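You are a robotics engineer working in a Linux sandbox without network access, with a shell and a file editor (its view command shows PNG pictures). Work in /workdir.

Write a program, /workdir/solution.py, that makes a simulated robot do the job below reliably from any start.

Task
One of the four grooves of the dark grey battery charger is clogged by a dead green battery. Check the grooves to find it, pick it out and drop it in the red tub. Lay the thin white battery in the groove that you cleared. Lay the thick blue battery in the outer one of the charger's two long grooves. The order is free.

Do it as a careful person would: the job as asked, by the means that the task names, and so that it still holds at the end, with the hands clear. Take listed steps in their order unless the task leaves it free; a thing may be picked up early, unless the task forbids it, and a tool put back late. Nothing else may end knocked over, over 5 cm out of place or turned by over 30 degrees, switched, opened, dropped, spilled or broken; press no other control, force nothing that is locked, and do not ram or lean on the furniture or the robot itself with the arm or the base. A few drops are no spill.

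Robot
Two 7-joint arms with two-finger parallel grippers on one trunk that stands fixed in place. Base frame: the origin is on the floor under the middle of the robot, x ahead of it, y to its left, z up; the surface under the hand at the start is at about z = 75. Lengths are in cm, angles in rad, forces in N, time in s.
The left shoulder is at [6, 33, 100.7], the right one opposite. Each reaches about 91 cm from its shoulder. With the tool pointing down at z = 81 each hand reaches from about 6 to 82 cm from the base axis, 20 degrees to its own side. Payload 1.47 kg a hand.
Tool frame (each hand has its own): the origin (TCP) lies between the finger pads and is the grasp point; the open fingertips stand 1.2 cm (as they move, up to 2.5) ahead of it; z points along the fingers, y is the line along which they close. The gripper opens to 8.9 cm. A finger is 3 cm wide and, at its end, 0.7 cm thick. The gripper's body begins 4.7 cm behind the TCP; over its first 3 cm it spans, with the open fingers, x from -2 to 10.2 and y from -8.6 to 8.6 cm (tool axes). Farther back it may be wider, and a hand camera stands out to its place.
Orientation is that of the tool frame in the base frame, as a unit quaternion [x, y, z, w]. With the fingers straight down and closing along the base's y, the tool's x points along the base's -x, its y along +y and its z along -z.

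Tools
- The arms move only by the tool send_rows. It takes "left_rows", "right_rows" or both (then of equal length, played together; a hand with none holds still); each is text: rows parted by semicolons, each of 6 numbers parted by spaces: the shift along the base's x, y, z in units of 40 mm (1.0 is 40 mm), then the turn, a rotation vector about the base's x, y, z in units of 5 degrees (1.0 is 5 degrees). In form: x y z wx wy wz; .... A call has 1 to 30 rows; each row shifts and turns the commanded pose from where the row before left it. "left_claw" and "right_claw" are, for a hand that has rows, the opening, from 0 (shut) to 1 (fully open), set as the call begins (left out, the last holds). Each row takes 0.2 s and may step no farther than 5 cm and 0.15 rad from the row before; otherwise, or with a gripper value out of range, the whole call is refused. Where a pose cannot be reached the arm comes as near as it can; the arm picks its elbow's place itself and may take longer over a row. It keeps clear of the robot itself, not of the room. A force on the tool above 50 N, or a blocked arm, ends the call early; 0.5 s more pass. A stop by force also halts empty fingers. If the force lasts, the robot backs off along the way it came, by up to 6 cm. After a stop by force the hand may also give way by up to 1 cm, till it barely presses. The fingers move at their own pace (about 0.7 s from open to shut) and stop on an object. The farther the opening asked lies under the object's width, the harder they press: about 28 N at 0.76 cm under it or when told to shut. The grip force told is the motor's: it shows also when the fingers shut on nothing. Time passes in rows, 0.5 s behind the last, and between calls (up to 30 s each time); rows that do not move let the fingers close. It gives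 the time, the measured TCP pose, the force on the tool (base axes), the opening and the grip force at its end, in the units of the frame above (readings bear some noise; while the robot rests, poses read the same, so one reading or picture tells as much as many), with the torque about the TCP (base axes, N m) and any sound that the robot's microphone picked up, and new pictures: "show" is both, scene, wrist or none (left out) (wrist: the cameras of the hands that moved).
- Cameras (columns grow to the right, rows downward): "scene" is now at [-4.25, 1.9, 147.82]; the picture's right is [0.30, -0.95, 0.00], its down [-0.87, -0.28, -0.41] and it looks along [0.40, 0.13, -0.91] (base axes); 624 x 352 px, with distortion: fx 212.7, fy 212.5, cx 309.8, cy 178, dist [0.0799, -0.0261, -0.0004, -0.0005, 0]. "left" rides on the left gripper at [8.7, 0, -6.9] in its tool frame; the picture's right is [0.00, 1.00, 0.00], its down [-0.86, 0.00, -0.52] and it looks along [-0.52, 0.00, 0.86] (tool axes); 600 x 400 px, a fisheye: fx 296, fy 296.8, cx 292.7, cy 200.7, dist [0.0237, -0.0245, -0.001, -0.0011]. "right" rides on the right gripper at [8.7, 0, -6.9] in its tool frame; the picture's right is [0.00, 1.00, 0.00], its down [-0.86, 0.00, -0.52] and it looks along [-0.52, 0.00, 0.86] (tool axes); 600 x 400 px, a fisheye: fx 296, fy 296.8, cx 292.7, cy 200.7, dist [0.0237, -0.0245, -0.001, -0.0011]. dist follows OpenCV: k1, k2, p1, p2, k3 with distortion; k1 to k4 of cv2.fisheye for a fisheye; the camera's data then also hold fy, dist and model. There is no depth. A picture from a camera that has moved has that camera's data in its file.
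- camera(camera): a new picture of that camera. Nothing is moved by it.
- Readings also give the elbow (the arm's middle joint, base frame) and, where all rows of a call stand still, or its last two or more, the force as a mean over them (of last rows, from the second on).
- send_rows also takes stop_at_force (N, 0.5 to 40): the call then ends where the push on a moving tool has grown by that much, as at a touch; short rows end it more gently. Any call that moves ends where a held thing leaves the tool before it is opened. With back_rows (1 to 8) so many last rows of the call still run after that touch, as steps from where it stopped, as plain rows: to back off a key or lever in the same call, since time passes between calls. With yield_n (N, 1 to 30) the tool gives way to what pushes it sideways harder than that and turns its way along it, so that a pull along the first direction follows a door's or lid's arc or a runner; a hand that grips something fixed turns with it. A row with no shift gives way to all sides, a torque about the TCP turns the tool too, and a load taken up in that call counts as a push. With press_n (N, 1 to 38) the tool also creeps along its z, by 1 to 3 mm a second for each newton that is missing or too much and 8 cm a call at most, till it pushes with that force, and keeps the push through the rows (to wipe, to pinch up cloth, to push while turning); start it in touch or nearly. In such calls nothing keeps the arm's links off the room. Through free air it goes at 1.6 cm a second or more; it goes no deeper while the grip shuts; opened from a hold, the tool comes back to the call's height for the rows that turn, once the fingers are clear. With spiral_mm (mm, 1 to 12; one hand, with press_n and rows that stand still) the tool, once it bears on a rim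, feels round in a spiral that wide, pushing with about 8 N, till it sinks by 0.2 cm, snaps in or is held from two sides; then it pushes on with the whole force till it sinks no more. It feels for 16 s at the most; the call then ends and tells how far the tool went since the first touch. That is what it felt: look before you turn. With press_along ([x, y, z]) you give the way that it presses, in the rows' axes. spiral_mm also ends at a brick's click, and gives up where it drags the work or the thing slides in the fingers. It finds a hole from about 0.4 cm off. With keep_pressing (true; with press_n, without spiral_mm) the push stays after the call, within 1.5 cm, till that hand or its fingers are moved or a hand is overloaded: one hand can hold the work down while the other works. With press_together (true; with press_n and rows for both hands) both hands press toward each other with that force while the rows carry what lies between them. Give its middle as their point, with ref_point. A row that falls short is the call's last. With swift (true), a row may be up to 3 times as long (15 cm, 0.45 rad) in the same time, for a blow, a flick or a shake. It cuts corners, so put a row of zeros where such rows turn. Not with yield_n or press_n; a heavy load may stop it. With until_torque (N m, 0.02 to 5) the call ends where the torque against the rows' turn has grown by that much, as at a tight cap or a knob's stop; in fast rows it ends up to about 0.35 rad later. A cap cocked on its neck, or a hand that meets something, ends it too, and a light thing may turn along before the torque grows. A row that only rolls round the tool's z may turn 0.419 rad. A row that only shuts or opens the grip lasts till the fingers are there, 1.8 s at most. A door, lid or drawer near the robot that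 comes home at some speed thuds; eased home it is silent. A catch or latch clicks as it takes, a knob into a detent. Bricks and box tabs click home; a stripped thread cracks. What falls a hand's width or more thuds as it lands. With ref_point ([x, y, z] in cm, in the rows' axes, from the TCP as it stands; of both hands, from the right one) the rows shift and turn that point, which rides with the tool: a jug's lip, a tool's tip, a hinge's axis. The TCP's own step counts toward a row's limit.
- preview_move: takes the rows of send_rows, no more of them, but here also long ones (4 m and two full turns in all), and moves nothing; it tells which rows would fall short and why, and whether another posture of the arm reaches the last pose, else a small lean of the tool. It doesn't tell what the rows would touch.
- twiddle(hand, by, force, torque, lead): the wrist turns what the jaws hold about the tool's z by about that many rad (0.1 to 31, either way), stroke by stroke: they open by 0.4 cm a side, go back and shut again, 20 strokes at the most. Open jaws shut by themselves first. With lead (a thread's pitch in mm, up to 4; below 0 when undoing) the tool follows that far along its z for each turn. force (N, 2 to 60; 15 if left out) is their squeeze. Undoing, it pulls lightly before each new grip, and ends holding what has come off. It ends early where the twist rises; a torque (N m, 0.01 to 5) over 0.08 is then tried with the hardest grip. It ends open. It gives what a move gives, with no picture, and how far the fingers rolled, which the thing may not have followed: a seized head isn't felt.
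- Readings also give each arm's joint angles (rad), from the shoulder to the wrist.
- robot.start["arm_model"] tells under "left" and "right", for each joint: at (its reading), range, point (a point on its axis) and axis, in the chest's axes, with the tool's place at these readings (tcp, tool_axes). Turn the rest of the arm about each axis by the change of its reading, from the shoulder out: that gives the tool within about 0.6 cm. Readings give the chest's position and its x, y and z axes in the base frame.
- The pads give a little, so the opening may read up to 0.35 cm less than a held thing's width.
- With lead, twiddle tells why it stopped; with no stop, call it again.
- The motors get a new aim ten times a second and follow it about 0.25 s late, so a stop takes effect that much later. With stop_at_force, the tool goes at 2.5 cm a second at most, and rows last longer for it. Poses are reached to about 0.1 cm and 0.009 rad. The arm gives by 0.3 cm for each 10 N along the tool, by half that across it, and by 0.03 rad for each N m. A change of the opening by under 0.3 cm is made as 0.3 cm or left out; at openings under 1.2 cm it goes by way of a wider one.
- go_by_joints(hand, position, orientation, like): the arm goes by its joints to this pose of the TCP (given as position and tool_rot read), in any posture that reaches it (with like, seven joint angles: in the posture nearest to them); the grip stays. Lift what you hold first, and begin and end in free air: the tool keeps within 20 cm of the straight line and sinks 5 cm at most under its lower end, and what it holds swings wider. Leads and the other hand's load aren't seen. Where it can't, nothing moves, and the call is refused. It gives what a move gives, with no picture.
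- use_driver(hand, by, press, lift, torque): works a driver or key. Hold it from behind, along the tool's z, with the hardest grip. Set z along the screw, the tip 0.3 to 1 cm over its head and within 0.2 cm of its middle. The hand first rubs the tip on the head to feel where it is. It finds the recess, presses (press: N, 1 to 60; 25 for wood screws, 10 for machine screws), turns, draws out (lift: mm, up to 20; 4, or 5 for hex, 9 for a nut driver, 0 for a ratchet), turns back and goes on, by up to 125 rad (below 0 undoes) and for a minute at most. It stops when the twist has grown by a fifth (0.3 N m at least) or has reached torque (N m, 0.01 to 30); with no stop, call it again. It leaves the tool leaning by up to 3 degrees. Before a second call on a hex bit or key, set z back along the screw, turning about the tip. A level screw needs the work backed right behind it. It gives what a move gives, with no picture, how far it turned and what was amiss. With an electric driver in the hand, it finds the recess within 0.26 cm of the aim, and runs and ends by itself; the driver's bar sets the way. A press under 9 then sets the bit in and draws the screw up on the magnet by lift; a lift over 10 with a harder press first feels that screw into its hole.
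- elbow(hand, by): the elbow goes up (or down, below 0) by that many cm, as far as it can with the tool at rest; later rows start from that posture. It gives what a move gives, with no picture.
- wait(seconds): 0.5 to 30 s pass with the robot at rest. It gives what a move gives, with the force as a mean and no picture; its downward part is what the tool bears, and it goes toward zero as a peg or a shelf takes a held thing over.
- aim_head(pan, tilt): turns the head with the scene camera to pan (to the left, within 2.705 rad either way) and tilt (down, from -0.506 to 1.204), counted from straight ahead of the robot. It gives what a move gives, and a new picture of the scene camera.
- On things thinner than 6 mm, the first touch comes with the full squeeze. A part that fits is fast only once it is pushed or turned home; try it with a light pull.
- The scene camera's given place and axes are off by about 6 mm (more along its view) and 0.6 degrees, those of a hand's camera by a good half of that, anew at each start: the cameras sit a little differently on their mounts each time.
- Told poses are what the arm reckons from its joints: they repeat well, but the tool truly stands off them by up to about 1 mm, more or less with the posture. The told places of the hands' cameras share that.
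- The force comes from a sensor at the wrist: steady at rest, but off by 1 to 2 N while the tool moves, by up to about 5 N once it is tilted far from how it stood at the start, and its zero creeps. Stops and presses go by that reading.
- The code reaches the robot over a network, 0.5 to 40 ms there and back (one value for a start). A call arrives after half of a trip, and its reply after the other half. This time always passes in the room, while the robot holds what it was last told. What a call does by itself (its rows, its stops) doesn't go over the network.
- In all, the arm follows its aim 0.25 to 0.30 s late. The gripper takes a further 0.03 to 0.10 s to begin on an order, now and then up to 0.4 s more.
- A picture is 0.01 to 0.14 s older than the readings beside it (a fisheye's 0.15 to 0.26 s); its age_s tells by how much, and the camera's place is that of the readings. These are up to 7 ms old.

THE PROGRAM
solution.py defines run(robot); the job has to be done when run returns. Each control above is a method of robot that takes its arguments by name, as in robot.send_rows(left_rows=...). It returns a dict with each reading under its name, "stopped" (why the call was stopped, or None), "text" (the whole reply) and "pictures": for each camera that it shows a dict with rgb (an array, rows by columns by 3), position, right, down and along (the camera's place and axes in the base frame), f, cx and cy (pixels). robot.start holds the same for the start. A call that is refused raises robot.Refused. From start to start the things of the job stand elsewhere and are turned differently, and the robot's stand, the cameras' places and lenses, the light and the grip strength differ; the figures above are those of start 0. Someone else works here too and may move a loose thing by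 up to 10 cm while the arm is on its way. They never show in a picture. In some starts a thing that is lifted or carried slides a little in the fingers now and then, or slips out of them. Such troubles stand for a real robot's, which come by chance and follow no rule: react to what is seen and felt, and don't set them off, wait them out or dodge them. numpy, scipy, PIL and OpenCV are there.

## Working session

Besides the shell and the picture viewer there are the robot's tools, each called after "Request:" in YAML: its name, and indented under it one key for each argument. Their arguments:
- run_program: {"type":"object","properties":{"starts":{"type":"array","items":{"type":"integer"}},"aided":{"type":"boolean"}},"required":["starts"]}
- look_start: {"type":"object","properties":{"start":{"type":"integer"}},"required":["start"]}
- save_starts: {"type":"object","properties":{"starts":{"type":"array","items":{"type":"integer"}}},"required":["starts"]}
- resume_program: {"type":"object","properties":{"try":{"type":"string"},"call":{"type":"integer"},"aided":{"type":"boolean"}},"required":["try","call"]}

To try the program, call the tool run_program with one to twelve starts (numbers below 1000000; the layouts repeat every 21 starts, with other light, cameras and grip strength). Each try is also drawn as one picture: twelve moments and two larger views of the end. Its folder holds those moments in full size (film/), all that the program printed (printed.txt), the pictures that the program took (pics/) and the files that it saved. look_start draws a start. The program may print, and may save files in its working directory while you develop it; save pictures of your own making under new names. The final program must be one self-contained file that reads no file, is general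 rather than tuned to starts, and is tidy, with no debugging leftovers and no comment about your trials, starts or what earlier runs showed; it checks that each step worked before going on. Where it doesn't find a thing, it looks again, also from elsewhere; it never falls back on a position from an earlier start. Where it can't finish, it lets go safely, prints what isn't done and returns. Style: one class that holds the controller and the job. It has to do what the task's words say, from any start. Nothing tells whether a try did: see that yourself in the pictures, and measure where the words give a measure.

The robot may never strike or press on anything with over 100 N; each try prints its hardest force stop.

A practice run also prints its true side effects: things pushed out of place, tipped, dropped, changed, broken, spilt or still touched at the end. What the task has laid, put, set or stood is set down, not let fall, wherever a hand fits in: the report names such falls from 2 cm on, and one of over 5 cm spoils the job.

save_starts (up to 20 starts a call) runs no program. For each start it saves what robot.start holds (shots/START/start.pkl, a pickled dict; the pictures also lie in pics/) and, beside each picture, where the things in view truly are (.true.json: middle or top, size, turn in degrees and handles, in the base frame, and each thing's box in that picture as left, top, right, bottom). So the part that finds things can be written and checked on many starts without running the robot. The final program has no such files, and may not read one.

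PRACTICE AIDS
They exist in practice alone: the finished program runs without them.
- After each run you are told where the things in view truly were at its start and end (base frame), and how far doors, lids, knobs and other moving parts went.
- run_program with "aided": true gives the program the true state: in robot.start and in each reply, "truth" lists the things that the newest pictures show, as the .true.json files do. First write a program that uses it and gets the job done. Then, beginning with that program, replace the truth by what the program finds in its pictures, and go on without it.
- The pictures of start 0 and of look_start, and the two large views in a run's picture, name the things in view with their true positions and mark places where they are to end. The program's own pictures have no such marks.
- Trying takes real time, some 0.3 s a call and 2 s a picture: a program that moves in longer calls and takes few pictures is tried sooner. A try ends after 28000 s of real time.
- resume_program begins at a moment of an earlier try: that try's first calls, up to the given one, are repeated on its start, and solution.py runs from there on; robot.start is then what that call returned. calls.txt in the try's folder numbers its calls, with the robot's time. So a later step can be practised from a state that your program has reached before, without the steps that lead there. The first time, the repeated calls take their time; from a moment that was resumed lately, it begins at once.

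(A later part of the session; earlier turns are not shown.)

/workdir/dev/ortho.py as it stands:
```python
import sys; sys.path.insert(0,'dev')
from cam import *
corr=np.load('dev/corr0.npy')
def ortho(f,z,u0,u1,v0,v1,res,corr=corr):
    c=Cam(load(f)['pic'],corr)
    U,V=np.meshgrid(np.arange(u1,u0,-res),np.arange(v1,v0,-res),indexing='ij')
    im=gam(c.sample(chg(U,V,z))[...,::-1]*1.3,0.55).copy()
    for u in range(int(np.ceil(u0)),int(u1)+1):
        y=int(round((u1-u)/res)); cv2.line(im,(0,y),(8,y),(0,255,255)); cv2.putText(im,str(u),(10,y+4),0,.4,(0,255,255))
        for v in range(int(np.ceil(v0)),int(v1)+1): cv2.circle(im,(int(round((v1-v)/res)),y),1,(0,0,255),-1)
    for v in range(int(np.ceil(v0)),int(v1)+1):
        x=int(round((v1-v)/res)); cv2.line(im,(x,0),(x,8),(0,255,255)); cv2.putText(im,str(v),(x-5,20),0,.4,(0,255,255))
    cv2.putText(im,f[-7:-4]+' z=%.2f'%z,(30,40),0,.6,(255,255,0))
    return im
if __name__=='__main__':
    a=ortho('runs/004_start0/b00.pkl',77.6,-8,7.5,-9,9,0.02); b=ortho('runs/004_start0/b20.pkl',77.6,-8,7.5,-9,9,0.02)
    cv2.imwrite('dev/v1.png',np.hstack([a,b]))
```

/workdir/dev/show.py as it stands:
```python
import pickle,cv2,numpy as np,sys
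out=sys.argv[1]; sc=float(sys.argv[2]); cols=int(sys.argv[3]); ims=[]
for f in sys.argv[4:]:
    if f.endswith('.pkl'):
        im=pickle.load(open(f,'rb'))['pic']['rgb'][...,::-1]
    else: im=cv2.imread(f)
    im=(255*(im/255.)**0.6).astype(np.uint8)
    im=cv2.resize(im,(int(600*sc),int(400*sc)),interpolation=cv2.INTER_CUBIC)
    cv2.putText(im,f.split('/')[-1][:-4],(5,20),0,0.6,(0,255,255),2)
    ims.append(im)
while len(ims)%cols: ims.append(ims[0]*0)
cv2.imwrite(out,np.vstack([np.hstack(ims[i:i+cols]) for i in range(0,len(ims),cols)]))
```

Request:
run_program:
  starts: [1,2,3,4,5,6,7,12]
  aided: true

```text
start 1: the program ran to its end; ended at 125 s after 92 calls; force stops 0; side effects: none; picture: runs/007_start1/film.png
truly, at the start (base frame, cm): alkaline AAA battery middle [60.0, -17.0, 78.1], turned 2.0 degrees; tub for used batteries top [34.6, 11.3, 75.2], turned 176.0 degrees; rechargeable AAA battery middle [39.9, -17.4, 75.5], turned 85.0 degrees; charger's right small bay top [59.9, -16.7, 76.8], turned -93.0 degrees; lithium battery middle [41.5, -6.5, 75.8], turned -26.0 degrees; charger's left big bay top [59.5, -5.2, 76.8], turned -93.0 degrees; tub for used batteries middle [34.6, 11.3, 78.5], turned 176.0 degrees; battery tester middle [56.0, 3.8, 76.7], turned -86.0 degrees; battery charger middle [57.0, -10.8, 76.7], turned -93.0 degrees
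truly, at the end (base frame, cm): alkaline AAA battery middle [34.8, 11.3, 75.7], turned -125.0 degrees; tub for used batteries top [34.6, 11.3, 75.2], turned 176.0 degrees; rechargeable AAA battery middle [59.6, -16.7, 77.9], turned -3.0 degrees; charger's right small bay top [59.9, -16.7, 76.8], turned -93.0 degrees; lithium battery middle [59.3, -5.2, 78.4], turned -3.0 degrees; charger's left big bay top [59.5, -5.2, 76.8], turned -93.0 degrees; battery spring middle [56.3, -5.1, 77.7], slid to -0.0 (shut 0.0, open 0.3); battery spring middle [56.1, -9.1, 77.7], slid to -0.0 (shut 0.0, open 0.3); battery charger middle [57.0, -10.8, 76.7], turned -93.0 degrees; battery spring middle [57.2, 1.8, 77.4], slid to -0.0 (shut 0.0, open 0.3); battery spring middle [58.0, -13.1, 77.4], slid to -0.0 (shut 0.0, open 0.3); battery tester middle [56.0, 3.8, 76.7], turned -86.0 degrees; battery spring middle [57.8, -16.6, 77.4], slid to -0.0 (shut 0.0, open 0.3); battery spring middle [54.9, 5.6, 77.7], slid to -0.0 (shut 0.0, open 0.3); eraser middle [71.0, 4.5, 75.6], turned -65.0 degrees; battery charger cord middle [76.4, -8.9, 75.8]
truly, parts that move: battery spring slides from 0 (shut) to 3 (open) mm: -0 at the start, -0 to -0 on the way, -0 at the end
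alka held ([0.0, -0.06, 2.04], 0, 2) 1.01 27.9
  at tub ([-0.07, 0.02, 2.01], 0, 0) [0. 0. 0.]
  green [ 0.2  0.  -2.8] tub [0. 0. 0.] pit 0.0
rech held ([0.08, -0.04, 2.2], 0, 1) 1.01 28.3
  above ([0.05, -0.0, 2.22], 0, 1)
  du -0.3 down [2.92, -5.72, 80.53] ([2.91, -5.76, 78.3], 'yaw', 0.0, 'tilt', 1, 'spr', [])
  open ([2.91, -5.76, 77.9], 'yaw', 0.0, 'tilt', 15, 'spr', [])
  END rech 81.12 [0.8, -0.5, 1.0] ([2.91, -5.76, 77.9], 'yaw', 0.0, 'tilt', 15, 'spr', []) (array([ 57. , -10.8,  76.7]), -3.0)
lith held ([0.1, -0.0, 2.24], 0, 1) 1.61 28.0
  above ([0.09, -0.04, 2.2], 0, 1)
  du -0.3 down [1.92, 5.76, 81.46] ([1.9, 5.71, 79.2], 'yaw', 0.0, 'tilt', 1, 'spr', [])
  open ([2.0, 5.71, 78.4], 'yaw', -1.0, 'tilt', 16, 'spr', [])
  END lith 82.01 [0.8, 0.0, 1.2] ([2.1, 5.72, 78.4], 'yaw', -1.0, 'tilt', 15, 'spr', []) (array([ 57. , -10.8,  76.7]), -3.0)
  PULL rech 1.03 1.03 ([2.91, -5.76, 79.1], 'yaw', 0.0, 'tilt', 16, 'spr', []) [75.0, 78.4]
  PULL lith 1.63 1.63 ([1.9, 5.71, 79.5], 'yaw', 0.0, 'tilt', 16, 'spr', []) [75.0, 78.4]

start 2: the program ran to its end; ended at 94 s after 72 calls; force stops 0; side effects: none; picture: runs/007_start2/film.png
truly, at the start (base frame, cm): alkaline AAA battery middle [60.0, -12.0, 78.1], turned 2.0 degrees; tub for used batteries top [38.9, 14.8, 75.2], turned 122.0 degrees; rechargeable AAA battery middle [32.1, -11.8, 75.5], turned 20.0 degrees; charger's right small bay top [59.9, -11.7, 76.8], turned -93.0 degrees; lithium battery middle [40.1, -2.7, 75.8], turned -141.0 degrees; charger's left big bay top [59.5, -0.2, 76.8], turned -93.0 degrees; tub for used batteries middle [38.9, 14.8, 78.5], turned 122.0 degrees; battery tester middle [56.0, 8.8, 76.7], turned -86.0 degrees; battery spring middle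 [56.1, -4.1, 77.7], slid to -0.0 (shut 0.0, open 0.3); battery charger middle [57.0, -5.8, 76.7], turned -93.0 degrees; eraser middle [71.0, 9.5, 75.6], turned -65.0 degrees
truly, at the end (base frame, cm): alkaline AAA battery middle [38.8, 14.7, 75.7], turned -124.0 degrees; tub for used batteries top [38.9, 14.8, 75.2], turned 122.0 degrees; rechargeable AAA battery middle [59.8, -11.6, 77.8], turned -4.0 degrees; charger's right small bay top [59.9, -11.7, 76.8], turned -93.0 degrees; lithium battery middle [59.4, -0.1, 78.4], turned -4.0 degrees; charger's left big bay top [59.5, -0.2, 76.8], turned -93.0 degrees; battery spring middle [56.3, -0.1, 77.7], slid to -0.0 (shut 0.0, open 0.3); battery spring middle [56.1, -4.0, 77.7], slid to -0.0 (shut 0.0, open 0.3); battery charger middle [57.0, -5.8, 76.7], turned -93.0 degrees; battery spring middle [58.0, -8.1, 77.4], slid to -0.0 (shut 0.0, open 0.3); battery spring middle [57.2, 6.8, 77.4], slid to -0.0 (shut 0.0, open 0.3); battery spring middle [57.8, -11.5, 77.4], slid to -0.0 (shut 0.0, open 0.3); battery tester middle [56.0, 8.8, 76.7], turned -86.0 degrees; eraser middle [71.0, 9.5, 75.6], turned -65.0 degrees; battery spring middle [54.9, 10.6, 77.7], slid to -0.0 (shut 0.0, open 0.3); battery charger cord middle [76.4, -3.9, 75.8]
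truly, parts that move: battery spring slides from 0 (shut) to 3 (open) mm: -0 at the start, -0 to -0 on the way, -0 at the end
alka held ([-0.11, -0.0, 2.02], 0, 2) 1.0 27.9
  at tub ([-0.1, -0.01, 2.01], 0, 0) [0. 0. 0.]
  green [-0.1 -0.1 -2.8] tub [0. 0. 0.] pit 0.0
rech held ([0.06, -0.08, 2.19], 0, 2) 1.04 28.1
  above ([0.02, -0.02, 2.09], 0, 1)
  du -0.2 down [2.98, -5.65, 80.45] ([3.0, -5.65, 78.4], 'yaw', 0.0, 'tilt', 1, 'spr', [])
  open ([3.0, -5.65, 77.8], 'yaw', -1.0, 'tilt', 15, 'spr', [])
  END rech 81.11 [0.7, 0.1, 1.4] ([3.1, -5.65, 77.8], 'yaw', -1.0, 'tilt', 15, 'spr', []) (array([57. , -5.8, 76.7]), -3.0)
lith held ([0.03, 0.03, 2.44], 0, 0) 1.6 27.9
  above ([0.08, -0.03, 2.62], -1, 5)
  du -0.2 down [2.01, 5.72, 81.88] ([1.9, 5.71, 79.3], 'yaw', -1.0, 'tilt', 5, 'spr', [])
  open ([2.0, 5.81, 78.4], 'yaw', 0.0, 'tilt', 16, 'spr', [])
  END lith 82.05 [0.4, -0.2, 1.4] ([2.1, 5.82, 78.4], 'yaw', -1.0, 'tilt', 15, 'spr', []) (array([57. , -5.8, 76.7]), -3.0)

start 3: the program ran to its end; ended at 122 s after 91 calls; force stops 0; side effects: none; picture: runs/007_start3/film.png
truly, at the start (base frame, cm): alkaline AAA battery middle [60.0, -12.0, 78.1], turned 2.0 degrees; tub for used batteries top [35.7, 27.6, 75.2], turned -18.0 degrees; rechargeable AAA battery middle [33.4, -15.6, 75.5], turned 58.0 degrees; charger's right small bay top [59.9, -11.7, 76.8], turned -93.0 degrees; lithium battery middle [37.7, 3.8, 75.8], turned -87.0 degrees; charger's left big bay top [59.5, -0.2, 76.8], turned -93.0 degrees; battery tester middle [56.0, 8.8, 76.7], turned -86.0 degrees; tub for used batteries middle [35.7, 27.6, 78.5], turned -18.0 degrees; battery charger middle [57.0, -5.8, 76.7], turned -93.0 degrees; tray for rechargeables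 middle [60.0, -25.0, 75.7], turned -94.0 degrees; eraser middle [71.0, 9.5, 75.6], turned -65.0 degrees; tray for lithium batteries middle [70.5, -24.0, 75.9], turned -87.0 degrees
truly, at the end (base frame, cm): alkaline AAA battery middle [35.3, 27.5, 75.7], turned -117.0 degrees; tub for used batteries top [35.7, 27.6, 75.2], turned -18.0 degrees; rechargeable AAA battery middle [59.8, -10.3, 78.2], turned 14.0 degrees; charger's right small bay top [59.9, -11.3, 76.8], turned -93.0 degrees; lithium battery middle [59.5, -0.1, 78.4], turned 4.0 degrees; charger's left big bay top [59.4, 0.1, 76.8], turned -93.0 degrees; battery spring middle [56.2, 0.3, 77.7], slid to -0.0 (shut 0.0, open 0.3); battery spring middle [56.0, -3.7, 77.7], slid to -0.0 (shut 0.0, open 0.3); battery spring middle [57.2, 6.8, 77.4], slid to -0.0 (shut 0.0, open 0.3); battery charger middle [56.9, -5.5, 76.7], turned -93.0 degrees; battery spring middle [57.9, -7.7, 77.4], slid to -0.0 (shut 0.0, open 0.3); battery tester middle [56.0, 8.8, 76.7], turned -86.0 degrees; battery spring middle [57.7, -11.2, 77.4], slid to -0.0 (shut 0.0, open 0.3); battery spring middle [54.9, 10.6, 77.7], slid to -0.0 (shut 0.0, open 0.3); eraser middle [71.0, 9.5, 75.6], turned -65.0 degrees; battery charger cord middle [76.4, -3.7, 75.8]
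truly, parts that move: battery spring slides from 0 (shut) to 3 (open) mm: -0 at the start, -0 to -0 on the way, -0 at the end
alka held ([-0.06, 0.0, 2.04], 0, 2) 1.0 27.6
  at tub ([-0.11, -0.04, 2.02], 0, 6) [0. 0. 0.]
  green [-0.4 -0.1 -2.8] tub [0. 0. 0.] pit 3.716663373835125
rech held ([0.12, 0.01, 2.26], 0, 1) 1.04 28.0
  above ([0.1, 0.08, 2.22], 0, 1)
  du -0.1 down [3.07, -5.72, 80.56] ([2.9, -5.66, 78.3], 'yaw', 0.0, 'tilt', 1, 'spr', [])
  open ([3.0, -5.65, 77.8], 'yaw', 0.0, 'tilt', 15, 'spr', [])
  END rech 81.13 [0.7, -0.6, 0.9] ([3.0, -5.65, 77.8], 'yaw', 0.0, 'tilt', 15, 'spr', []) (array([57. , -5.8, 76.7]), -3.0)
lith held ([0.07, 0.02, 2.31], 0, 1) 1.6 28.2
  above ([0.01, 0.09, 2.26], 0, 1)
  du -0.1 down [2.21, 5.69, 81.52] ([2.1, 5.72, 79.2], 'yaw', 0.0, 'tilt', 1, 'spr', [])
  open ([2.2, 5.72, 78.4], 'yaw', 0.0, 'tilt', 15, 'spr', [])
  END lith 82.07 [0.8, -0.3, 1.3] ([2.3, 5.83, 78.4], 'yaw', 0.0, 'tilt', 15, 'spr', []) (array([57. , -5.8, 76.7]), -3.0)
  PULL rech 1.04 1.04 ([3.0, -5.65, 79.1], 'yaw', 0.0, 'tilt', 15, 'spr', []) [75.0, 78.4]
  PULL lith 2.24 2.24 ([2.3, 5.73, 79.9], 'yaw', 0.0, 'tilt', 15, 'spr', []) [76.5, 79.9]

start 4: the program ran to its end; ended at 121 s after 78 calls; force stops 0; side effects: none; picture: runs/007_start4/film.png
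truly, at the start (base frame, cm): alkaline AAA battery middle [60.0, -22.0, 78.1], turned 2.0 degrees; tub for used batteries top [27.7, -7.8, 75.2], turned 39.0 degrees; rechargeable AAA battery middle [49.7, -30.6, 75.5], turned 74.0 degrees; charger's right small bay top [59.9, -21.7, 76.8], turned -93.0 degrees; lithium battery middle [46.4, -10.6, 75.8], turned -98.0 degrees; charger's left big bay top [59.5, -10.2, 76.8], turned -93.0 degrees; tray for rechargeables middle [60.0, -35.0, 75.7], turned -94.0 degrees; battery spring middle [54.9, 0.6, 77.7], slid to -0.0 (shut 0.0, open 0.3); battery tester middle [56.0, -1.2, 76.7], turned -86.0 degrees; battery spring middle [56.3, -10.1, 77.7], slid to -0.0 (shut 0.0, open 0.3); battery spring middle [56.1, -14.1, 77.7], slid to -0.0 (shut 0.0, open 0.3); battery charger middle [57.0, -15.8, 76.7], turned -93.0 degrees; tray for lithium batteries middle [70.5, -34.0, 75.9], turned -87.0 degrees; tub for used batteries middle [27.7, -7.8, 78.5], turned 39.0 degrees; eraser middle [71.0, -0.5, 75.6], turned -65.0 degrees
truly, at the end (base frame, cm): alkaline AAA battery middle [27.7, -7.7, 75.7], turned -132.0 degrees; tub for used batteries top [27.7, -7.8, 75.2], turned 39.0 degrees; rechargeable AAA battery middle [60.0, -21.7, 77.3], turned -3.0 degrees; charger's right small bay top [59.9, -21.7, 76.8], turned -93.0 degrees; lithium battery middle [59.6, -10.3, 77.6], turned -3.0 degrees; charger's left big bay top [59.5, -10.2, 76.8], turned -93.0 degrees; battery spring middle [56.2, -10.0, 77.7], slid to 0.19 (shut 0.0, open 0.3); battery spring middle [56.1, -14.0, 77.7], slid to -0.0 (shut 0.0, open 0.3); battery charger middle [57.0, -15.8, 76.7], turned -93.0 degrees; battery spring middle [58.0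, -18.0, 77.4], slid to -0.0 (shut 0.0, open 0.3); battery spring middle [57.2, -3.2, 77.4], slid to -0.0 (shut 0.0, open 0.3); battery tester middle [56.0, -1.2, 76.7], turned -86.0 degrees; battery spring middle [57.6, -21.5, 77.4], slid to 0.19 (shut 0.0, open 0.3); eraser middle [71.0, -0.5, 75.6], turned -65.0 degrees; battery spring middle [54.9, 0.6, 77.7], slid to -0.0 (shut 0.0, open 0.3); battery charger cord middle [76.4, -13.9, 75.8]
truly, parts that move: battery spring slides from 0 (shut) to 3 (open) mm: -0 at the start, -0 to 1.9 on the way, -0 at the end; battery cover slides from 0 (shut) to 54 (open) mm: 0 at the start, 0 to 0 on the way, 0 at the end
alka held ([-0.09, -0.01, 2.11], 0, 2) 0.99 27.9
  at tub ([0.02, 0.03, 2.13], 0, 1) [0. 0. 0.]
  green [ 0.   0.1 -2.8] tub [0. 0. 0.] pit 0.0
rech held ([-0.05, 0.0, 2.19], 0, 1) 1.04 27.7
  above ([-0.04, 0.02, 2.21], 0, 1)
  du 0 down [3.23, -5.83, 79.97] ([3.31, -5.83, 77.8], 'yaw', 0.0, 'tilt', 1, 'spr', [0.18])
  open ([3.31, -5.83, 77.8], 'yaw', 0.0, 'tilt', 1, 'spr', [0.18])
  END rech 80.2 [0.0, -0.2, 1.4] ([3.3, -5.73, 77.3], 'yaw', 0.0, 'tilt', 3, 'spr', [0.19]) (array([ 57. , -15.8,  76.7]), -3.0)
lith held ([-0.03, 0.03, 2.22], 0, 0) 1.61 28.1
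  above ([-0.04, -0.09, 2.24], 0, 1)
  du 0 down [2.25, 5.75, 80.94] ([2.3, 5.73, 78.7], 'yaw', 0.0, 'tilt', 1, 'spr', [0.11, 0.19])
  open ([2.3, 5.73, 78.7], 'yaw', 0.0, 'tilt', 1, 'spr', [0.1, 0.19])
   SHORT [ 59.5 -10.2  80.3] -2.9787213545762796 -0.2290279893486122 [ 59.6 -10.   80.8] -3 []
  END lith 80.77 [-7.6, -1.9, 35.1] ([2.31, 5.63, 77.6], 'yaw', 0.0, 'tilt', 2, 'spr', [0.19, 0.19]) (array([ 57. , -15.8,  76.7]), -3.0)

start 5: the program ran to its end; ended at 151 s after 96 calls; force stops 0; side effects: none; picture: runs/007_start5/film.png
truly, at the start (base frame, cm): alkaline AAA battery middle [65.0, -22.0, 78.1], turned 2.0 degrees; tub for used batteries top [30.6, 2.7, 75.2], turned -133.0 degrees; rechargeable AAA battery middle [43.1, -24.8, 75.5], turned 25.0 degrees; charger's right small bay top [64.9, -21.7, 76.8], turned -93.0 degrees; lithium battery middle [41.5, -14.1, 75.8], turned -165.0 degrees; charger's left big bay top [64.5, -10.2, 76.8], turned -93.0 degrees; tub for used batteries middle [30.6, 2.7, 78.5], turned -133.0 degrees; tray for rechargeables middle [65.0, -35.0, 75.7], turned -94.0 degrees; battery tester middle [61.0, -1.2, 76.7], turned -86.0 degrees; battery charger middle [62.0, -15.8, 76.7], turned -93.0 degrees; tray for lithium batteries middle [75.5, -34.0, 75.9], turned -87.0 degrees
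truly, at the end (base frame, cm): alkaline AAA battery middle [30.6, 2.8, 75.7], turned -124.0 degrees; tub for used batteries top [30.6, 2.7, 75.2], turned -133.0 degrees; rechargeable AAA battery middle [65.1, -21.4, 77.4], turned -3.0 degrees; charger's right small bay top [65.0, -21.4, 76.8], turned -93.0 degrees; lithium battery middle [64.7, -9.9, 77.6], turned -3.0 degrees; charger's left big bay top [64.6, -10.0, 76.8], turned -93.0 degrees; battery spring middle [61.2, -9.8, 77.7], slid to 0.17 (shut 0.0, open 0.3); battery spring middle [61.2, -13.8, 77.7], slid to -0.0 (shut 0.0, open 0.3); battery charger middle [62.1, -15.6, 76.7], turned -93.0 degrees; battery spring middle [62.2, -3.2, 77.4], slid to -0.0 (shut 0.0, open 0.3); battery spring middle [63.1, -17.8, 77.4], slid to -0.0 (shut 0.0, open 0.3); battery tester middle [61.0, -1.2, 76.7], turned -86.0 degrees; battery spring middle [62.7, -21.3, 77.4], slid to 0.18 (shut 0.0, open 0.3); battery spring middle [59.9, 0.6, 77.7], slid to -0.0 (shut 0.0, open 0.3); eraser middle [76.0, -0.5, 75.6], turned -65.0 degrees; battery charger cord middle [81.5, -13.8, 75.8]
truly, parts that move: minus key slides from 0 (shut) to 1 (open) mm: -0 at the start, -0 to -0 on the way, -0 at the end; plus key slides from 0 (shut) to 1 (open) mm: -0 at the start, -0 to -0 on the way, -0 at the end; mode key slides from 0 (shut) to 1 (open) mm: -0 at the start, -0 to -0 on the way, -0 at the end; fan key slides from 0 (shut) to 1 (open) mm: -0 at the start, -0 to -0 on the way, -0 at the end; power key slides from 0 (shut) to 1 (open) mm: -0 at the start, -0 to -0 on the way, -0 at the end; battery spring slides from 0 (shut) to 3 (open) mm: -0 at the start, -0 to 1.9 on the way, -0 at the end
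alka held ([-0.02, -0.03, 1.97], 0, 2) 0.99 28.1
  at tub ([-0.02, -0.0, 1.95], 0, 0) [0. 0. 0.]
  green [ 0.   0.1 -2.8] tub [0. 0. 0.] pit 0.0
rech held ([0.09, -0.04, 2.25], 0, 1) 1.03 27.9
  above ([-0.01, -0.02, 2.4], 0, 0)
  du 0.1 down [3.27, -5.75, 80.72] ([3.2, -5.74, 78.3], 'yaw', 0.0, 'tilt', 0, 'spr', [])
  open ([3.3, -5.73, 77.8], 'yaw', 0.0, 'tilt', 14, 'spr', [])
   SHORT [ 64.9 -21.7  79.6] -3.3222539488021994 0.3434847741997704 [ 64.9 -21.5  80.2] -3 []
  END rech 80.18 [-14.1, 0.7, 34.7] ([3.4, -5.73, 77.3], 'yaw', 0.0, 'tilt', 3, 'spr', [0.19]) (array([ 62. , -15.8,  76.7]), -3.0)
lith held ([0.09, 0.01, 2.19], 0, 1) 1.6 28.4
  above ([-0.02, 0.0, 2.11], 0, 1)
  du 0.1 down [2.39, 5.8, 81.04] ([2.4, 5.83, 78.9], 'yaw', 0.0, 'tilt', 1, 'spr', [0.02, 0.19])
  open ([2.4, 5.83, 78.9], 'yaw', 0.0, 'tilt', 1, 'spr', [0.02, 0.19])
  END lith 80.86 [-0.4, -0.1, 1.4] ([2.3, 5.83, 77.6], 'yaw', 0.0, 'tilt', 8, 'spr', [0.19, 0.19]) (array([ 62. , -15.8,  76.7]), -3.0)
   STOP stopped in row 3 (right hand): the held thing left the tool; the commanded pose is now the measured one
  PULL rech 0.0 0.0 ([3.4, -5.73, 77.3], 'yaw', 0.0, 'tilt', 1, 'spr', [0.19, 0.19]) [75.0, 78.4]
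  PULL lith 2.24 2.24 ([2.3, 5.83, 79.2], 'yaw', 0.0, 'tilt', 8, 'spr', [0.19, 0.19]) [76.5, 80.0]

start 6: the program ran to its end; ended at 103 s after 73 calls; force stops 0; side effects: none; picture: runs/007_start6/film.png
truly, at the start (base frame, cm): alkaline AAA battery middle [60.0, -12.0, 78.1], turned 2.0 degrees; tub for used batteries top [27.8, 32.4, 75.2], turned -163.0 degrees; rechargeable AAA battery middle [31.7, -12.9, 75.5], turned 157.0 degrees; charger's right small bay top [59.9, -11.7, 76.8], turned -93.0 degrees; lithium battery middle [40.9, -3.0, 75.8], turned -24.0 degrees; charger's left big bay top [59.5, -0.2, 76.8], turned -93.0 degrees; tub for used batteries middle [27.8, 32.4, 78.5], turned -163.0 degrees; battery spring middle [56.1, -4.1, 77.7], slid to -0.0 (shut 0.0, open 0.3); battery tester middle [56.0, 8.8, 76.7], turned -86.0 degrees; battery charger middle [57.0, -5.8, 76.7], turned -93.0 degrees; tray for rechargeables middle [60.0, -25.0, 75.7], turned -94.0 degrees; tray for lithium batteries middle [70.5, -24.0, 75.9], turned -87.0 degrees; eraser middle [71.0, 9.5, 75.6], turned -65.0 degrees
truly, at the end (base frame, cm): alkaline AAA battery middle [27.2, 32.4, 75.7], turned -103.0 degrees; tub for used batteries top [27.8, 32.4, 75.2], turned -163.0 degrees; rechargeable AAA battery middle [60.0, -11.6, 77.3], turned -3.0 degrees; charger's right small bay top [59.9, -11.7, 76.8], turned -93.0 degrees; lithium battery middle [59.6, -0.2, 77.6], turned -3.0 degrees; charger's left big bay top [59.5, -0.2, 76.8], turned -93.0 degrees; battery spring middle [56.1, -0.1, 77.7], slid to 0.19 (shut 0.0, open 0.3); battery spring middle [56.1, -4.1, 77.7], slid to -0.0 (shut 0.0, open 0.3); battery charger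 middle [57.0, -5.8, 76.7], turned -93.0 degrees; battery spring middle [58.0, -8.1, 77.4], slid to -0.0 (shut 0.0, open 0.3); battery spring middle [57.2, 6.8, 77.4], slid to -0.0 (shut 0.0, open 0.3); battery tester middle [56.0, 8.8, 76.7], turned -86.0 degrees; battery spring middle [57.6, -11.5, 77.4], slid to 0.19 (shut 0.0, open 0.3); eraser middle [71.0, 9.5, 75.6], turned -65.0 degrees; battery spring middle [54.9, 10.6, 77.7], slid to -0.0 (shut 0.0, open 0.3); battery charger cord middle [76.4, -3.9, 75.8]
truly, parts that move: battery spring slides from 0 (shut) to 3 (open) mm: -0 at the start, -0 to 1.9 on the way, -0 at the end; plus key slides from 0 (shut) to 1 (open) mm: -0 at the start, -0 to -0 on the way, -0 at the end; minus key slides from 0 (shut) to 1 (open) mm: -0 at the start, -0 to -0 on the way, -0 at the end; lock key slides from 0 (shut) to 1 (open) mm: -0 at the start, -0 to -0 on the way, -0 at the end; clean key slides from 0 (shut) to 1 (open) mm: -0 at the start, -0 to -0 on the way, -0 at the end; timer key slides from 0 (shut) to 1 (open) mm: -0 at the start, -0 to -0 on the way, -0 at the end
alka held ([-0.04, -0.1, 2.06], 0, 2) 0.99 28.7
  at tub ([-0.07, 0.09, 2.03], 0, 9) [0. 0. 0.]
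  green [-0.6  0.  -2.8] tub [0. 0. 0.] pit 7.344132479176686
rech held ([0.01, 0.11, 2.22], 0, 1) 0.99 27.6
  above ([0.13, -0.03, 2.15], 0, 0)
  du 0.2 down [3.46, -5.67, 80.09] ([3.3, -5.73, 77.9], 'yaw', 0.0, 'tilt', 1, 'spr', [0.18])
  open ([3.3, -5.73, 77.8], 'yaw', 2.0, 'tilt', 14, 'spr', [])
  END rech 80.32 [-0.9, 0.4, 1.3] ([3.3, -5.64, 77.3], 'yaw', 0.0, 'tilt', 2, 'spr', [0.19]) (array([57. , -5.8, 76.7]), -3.0)
lith held ([-0.05, -0.08, 2.23], 0, 1) 1.6 28.1
  above ([0.04, -0.02, 2.21], 0, 1)
  du 0.2 down [2.34, 5.77, 81.12] ([2.4, 5.73, 78.9], 'yaw', 0.0, 'tilt', 1, 'spr', [0.01, 0.19])
  open ([2.4, 5.73, 78.9], 'yaw', 0.0, 'tilt', 1, 'spr', [0.01, 0.19])
  END lith 80.89 [-0.2, -0.1, 1.3] ([2.3, 5.73, 77.6], 'yaw', 0.0, 'tilt', 0, 'spr', [0.19, 0.19]) (array([57. , -5.8, 76.7]), -3.0)

start 7: the program ran to its end; ended at 119 s after 102 calls; force stops 0; side effects: none; picture: runs/007_start7/film.png
truly, at the start (base frame, cm): alkaline AAA battery middle [60.0, -12.0, 78.1], turned 2.0 degrees; tub for used batteries top [33.2, 26.1, 75.2], turned 159.0 degrees; rechargeable AAA battery middle [28.3, -11.5, 75.5], turned -43.0 degrees; charger's right small bay top [59.9, -11.7, 76.8], turned -93.0 degrees; lithium battery middle [35.9, 11.2, 75.8], turned -142.0 degrees; charger's left big bay top [59.5, -0.2, 76.8], turned -93.0 degrees; tub for used batteries middle [33.2, 26.1, 78.5], turned 159.0 degrees; battery spring middle [54.9, 10.6, 77.7], slid to -0.0 (shut 0.0, open 0.3); tray for rechargeables middle [60.0, -25.0, 75.7], turned -94.0 degrees; battery spring middle [56.1, -4.1, 77.7], slid to -0.0 (shut 0.0, open 0.3); battery tester middle [56.0, 8.8, 76.7], turned -86.0 degrees; battery charger middle [57.0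, -5.8, 76.7], turned -93.0 degrees; battery spring middle [56.3, -0.1, 77.7], slid to -0.0 (shut 0.0, open 0.3); tray for lithium batteries middle [70.5, -24.0, 75.9], turned -87.0 degrees; eraser middle [71.0, 9.5, 75.6], turned -65.0 degrees
truly, at the end (base frame, cm): alkaline AAA battery middle [43.1, 12.5, 77.2], turned 58.0 degrees; tub for used batteries top [33.2, 26.1, 75.2], turned 159.0 degrees; rechargeable AAA battery middle [60.2, -11.6, 77.8], turned -3.0 degrees; charger's right small bay top [60.0, -11.6, 76.8], turned -93.0 degrees; lithium battery middle [59.8, -0.2, 78.4], turned -4.0 degrees; charger's left big bay top [59.5, -0.2, 76.8], turned -93.0 degrees; battery spring middle [56.3, 0.0, 77.7], slid to -0.0 (shut 0.0, open 0.3); battery spring middle [56.1, -4.0, 77.7], slid to -0.0 (shut 0.0, open 0.3); battery charger middle [57.0, -5.8, 76.7], turned -93.0 degrees; battery spring middle [57.2, 6.8, 77.4], slid to -0.0 (shut 0.0, open 0.3); battery spring middle [58.0, -8.0, 77.4], slid to -0.0 (shut 0.0, open 0.3); battery tester middle [56.0, 8.8, 76.7], turned -86.0 degrees; battery spring middle [57.8, -11.5, 77.4], slid to -0.0 (shut 0.0, open 0.3); battery spring middle [54.9, 10.6, 77.7], slid to -0.0 (shut 0.0, open 0.3); eraser middle [71.0, 9.5, 75.6], turned -65.0 degrees; battery charger cord middle [76.4, -3.9, 75.8]
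truly, parts that move: battery spring slides from 0 (shut) to 3 (open) mm: -0 at the start, -0 to -0 on the way, -0 at the end; battery cover slides from 0 (shut) to 54 (open) mm: 0 at the start, 0 to 0 on the way, 0 at the end
alka held ([-0.09, 0.04, 2.11], 0, 2) 1.0 22.3
   SHORT [33.2 26.1 88. ] -114.71363143571082 0.0 [43.4 11.6 88. ] -73 ['right hand out of reach, approached as far as the arm can: row 1 (row 1: joint 1 at its end (1 is at the shoulder); short by 2.9 cm and 0.122 rad)']
  at tub ([-0.05, -0.01, 2.04], 0, 3) [0. 0. 0.]
   SHORT [33.2 26.1 88.2] -72.59296079052284 0.36367350078974375 [43.3 11.8 88.1] -73 ['right hand out of reach, approached as far as the arm can: row 1 (row 1: joint 1 at its end (1 is at the shoulder); short by 2.9 cm and 0.017 rad)']
   SHORT [33.2 26.1 80.7] -73.16314794070902 0.9143834483614165 [43.2 12.  88. ] -74 ['right hand out of reach, approached as far as the arm can: row 1 (row 1: joint 1 at its end (1 is at the shoulder); short by 2.6 cm and 0.0 rad)']
   SHORT [33.2 26.1 88.2] -73.57572597952088 0.9158716779663136 [43.2 12.  88. ] -74 ['right hand out of reach, approached as far as the arm can: row 1 (row 1: joint 1 at its end (1 is at the shoulder); short by 2.8 cm and 0.017 rad)']
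  green [  9.9 -13.6  -1.3] tub [0. 0. 0.] pit 0.0
rech held ([-0.03, 0.01, 2.19], 0, 0) 1.04 22.8
  above ([-0.12, -0.03, 2.27], 0, 0)
  du 0.3 down [3.57, -5.67, 80.59] ([3.6, -5.62, 78.3], 'yaw', 0.0, 'tilt', 0, 'spr', [])
  open ([3.5, -5.62, 77.8], 'yaw', 0.0, 'tilt', 14, 'spr', [])
  END rech 81.08 [-1.3, -0.1, 2.3] ([3.5, -5.62, 77.8], 'yaw', 1.0, 'tilt', 14, 'spr', []) (array([57. , -5.8, 76.7]), -3.0)
lith held ([-0.07, -0.03, 2.38], 0, 1) 1.6 23.2
  above ([-0.06, -0.02, 2.32], 0, 1)
  du 0.3 down [2.53, 5.72, 81.56] ([2.6, 5.74, 79.2], 'yaw', 0.0, 'tilt', 1, 'spr', [])
  open ([2.5, 5.74, 78.4], 'yaw', 0.0, 'tilt', 15, 'spr', [])
  END lith 81.98 [-0.3, -0.5, 2.0] ([2.6, 5.74, 78.4], 'yaw', 0.0, 'tilt', 16, 'spr', []) (array([57. , -5.8, 76.7]), -3.0)
  PULL rech 1.04 1.04 ([3.4, -5.73, 79.1], 'yaw', 0.0, 'tilt', 14, 'spr', []) [75.0, 78.4]
  PULL lith 1.6 1.6 ([2.6, 5.84, 79.7], 'yaw', 0.0, 'tilt', 15, 'spr', []) [75.0, 78.4]

start 12: the program ran to its end; ended at 96 s after 72 calls; force stops 0; side effects: none; picture: runs/007_start12/film.png
truly, at the start (base frame, cm): alkaline AAA battery middle [60.0, -22.0, 78.1], turned 2.0 degrees; tub for used batteries top [34.7, 17.9, 75.2], turned -148.0 degrees; rechargeable AAA battery middle [30.9, -20.9, 75.5], turned 149.0 degrees; charger's right small bay top [59.9, -21.7, 76.8], turned -93.0 degrees; lithium battery middle [31.8, 0.2, 75.8], turned -35.0 degrees; charger's left big bay top [59.5, -10.2, 76.8], turned -93.0 degrees; tub for used batteries middle [34.7, 17.9, 78.5], turned -148.0 degrees; battery tester middle [56.0, -1.2, 76.7], turned -86.0 degrees; battery charger middle [57.0, -15.8, 76.7], turned -93.0 degrees
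truly, at the end (base frame, cm): alkaline AAA battery middle [36.8, 16.5, 75.7], turned -122.0 degrees; tub for used batteries top [34.7, 17.9, 75.2], turned -148.0 degrees; rechargeable AAA battery middle [59.4, -21.7, 77.9], turned -3.0 degrees; charger's right small bay top [59.9, -21.7, 76.8], turned -93.0 degrees; lithium battery middle [59.3, -10.1, 78.4], turned -3.0 degrees; charger's left big bay top [59.5, -10.2, 76.8], turned -93.0 degrees; battery spring middle [56.3, -10.1, 77.7], slid to -0.0 (shut 0.0, open 0.3); battery spring middle [56.1, -14.1, 77.7], slid to -0.0 (shut 0.0, open 0.3); battery charger middle [57.0, -15.8, 76.7], turned -93.0 degrees; battery spring middle [57.9, -18.1, 77.4], slid to -0.0 (shut 0.0, open 0.3); battery spring middle [57.2, -3.2, 77.4], slid to -0.0 (shut 0.0, open 0.3); battery tester middle [56.0, -1.2, 76.7], turned -86.0 degrees; battery spring middle [57.8, -21.6, 77.4], slid to -0.0 (shut 0.0, open 0.3); eraser middle [71.0, -0.5, 75.6], turned -65.0 degrees; battery spring middle [54.9, 0.6, 77.7], slid to -0.0 (shut 0.0, open 0.3); battery charger cord middle [76.4, -13.9, 75.8]
truly, parts that move: minus key slides from 0 (shut) to 1 (open) mm: -0 at the start, -0 to -0 on the way, -0 at the end; plus key slides from 0 (shut) to 1 (open) mm: -0 at the start, -0 to -0 on the way, -0 at the end; mode key slides from 0 (shut) to 1 (open) mm: -0 at the start, -0 to -0 on the way, -0 at the end; fan key slides from 0 (shut) to 1 (open) mm: -0 at the start, -0 to -0 on the way, -0 at the end; power key slides from 0 (shut) to 1 (open) mm: -0 at the start, -0 to -0 on the way, -0 at the end; battery spring slides from 0 (shut) to 3 (open) mm: -0 at the start, -0 to -0 on the way, -0 at the end; battery cover slides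 from 0 (shut) to 54 (open) mm: 0 at the start, 0 to 0 on the way, 0 at the end
alka held ([-0.01, -0.01, 2.07], 0, 2) 1.04 21.9
  at tub ([-0.02, -0.04, 2.0], 0, 2) [0. 0. 0.]
  green [ 2.1 -1.4 -2.8] tub [0. 0. 0.] pit 0.0
rech held ([0.05, -0.01, 2.21], 0, 0) 1.01 22.0
  above ([0.11, 0.02, 2.21], 0, 0)
  du -0.45 down [2.73, -5.74, 80.53] ([2.71, -5.77, 78.4], 'yaw', 0.0, 'tilt', 0, 'spr', [])
  open ([2.81, -5.76, 77.9], 'yaw', 0.0, 'tilt', 16, 'spr', [])
  END rech 81.09 [0.5, 0.2, 1.5] ([2.71, -5.77, 77.9], 'yaw', 0.0, 'tilt', 16, 'spr', []) (array([ 57. , -15.8,  76.7]), -3.0)
lith held ([0.05, -0.08, 2.26], 0, 0) 1.6 22.1
  above ([0.07, -0.04, 2.31], 0, 0)
  du -0.45 down [1.77, 5.73, 81.51] ([1.7, 5.7, 79.2], 'yaw', 0.0, 'tilt', 0, 'spr', [])
  open ([1.9, 5.71, 78.4], 'yaw', 0.0, 'tilt', 16, 'spr', [])
  END lith 82.02 [1.1, 0.1, 2.2] ([2.0, 5.81, 78.4], 'yaw', 0.0, 'tilt', 16, 'spr', []) (array([ 57. , -15.8,  76.7]), -3.0)
```

```bash
cd /workdir; cat > dev/o2.py <<'E'
import sys; sys.path.insert(0,'dev')
from ortho import *
R='runs/004_start0/'
a=ortho(R+'b01.pkl',76.85,-7,7,-8.5,8.5,0.018); b=ortho(R+'b01.pkl',77.53,-7,7,-8.5,8.5,0.018)
cv2.imwrite('dev/v1.png',np.hstack([a,b]))
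E
python3 dev/o2.py; python3 dev/show.py dev/v2.png 1 3 runs/007_start{4,7,12}/01_over.pkl runs/007_start5/0{2_c0,3_c1,4_c2}.pkl
```

```text
(no output)
```

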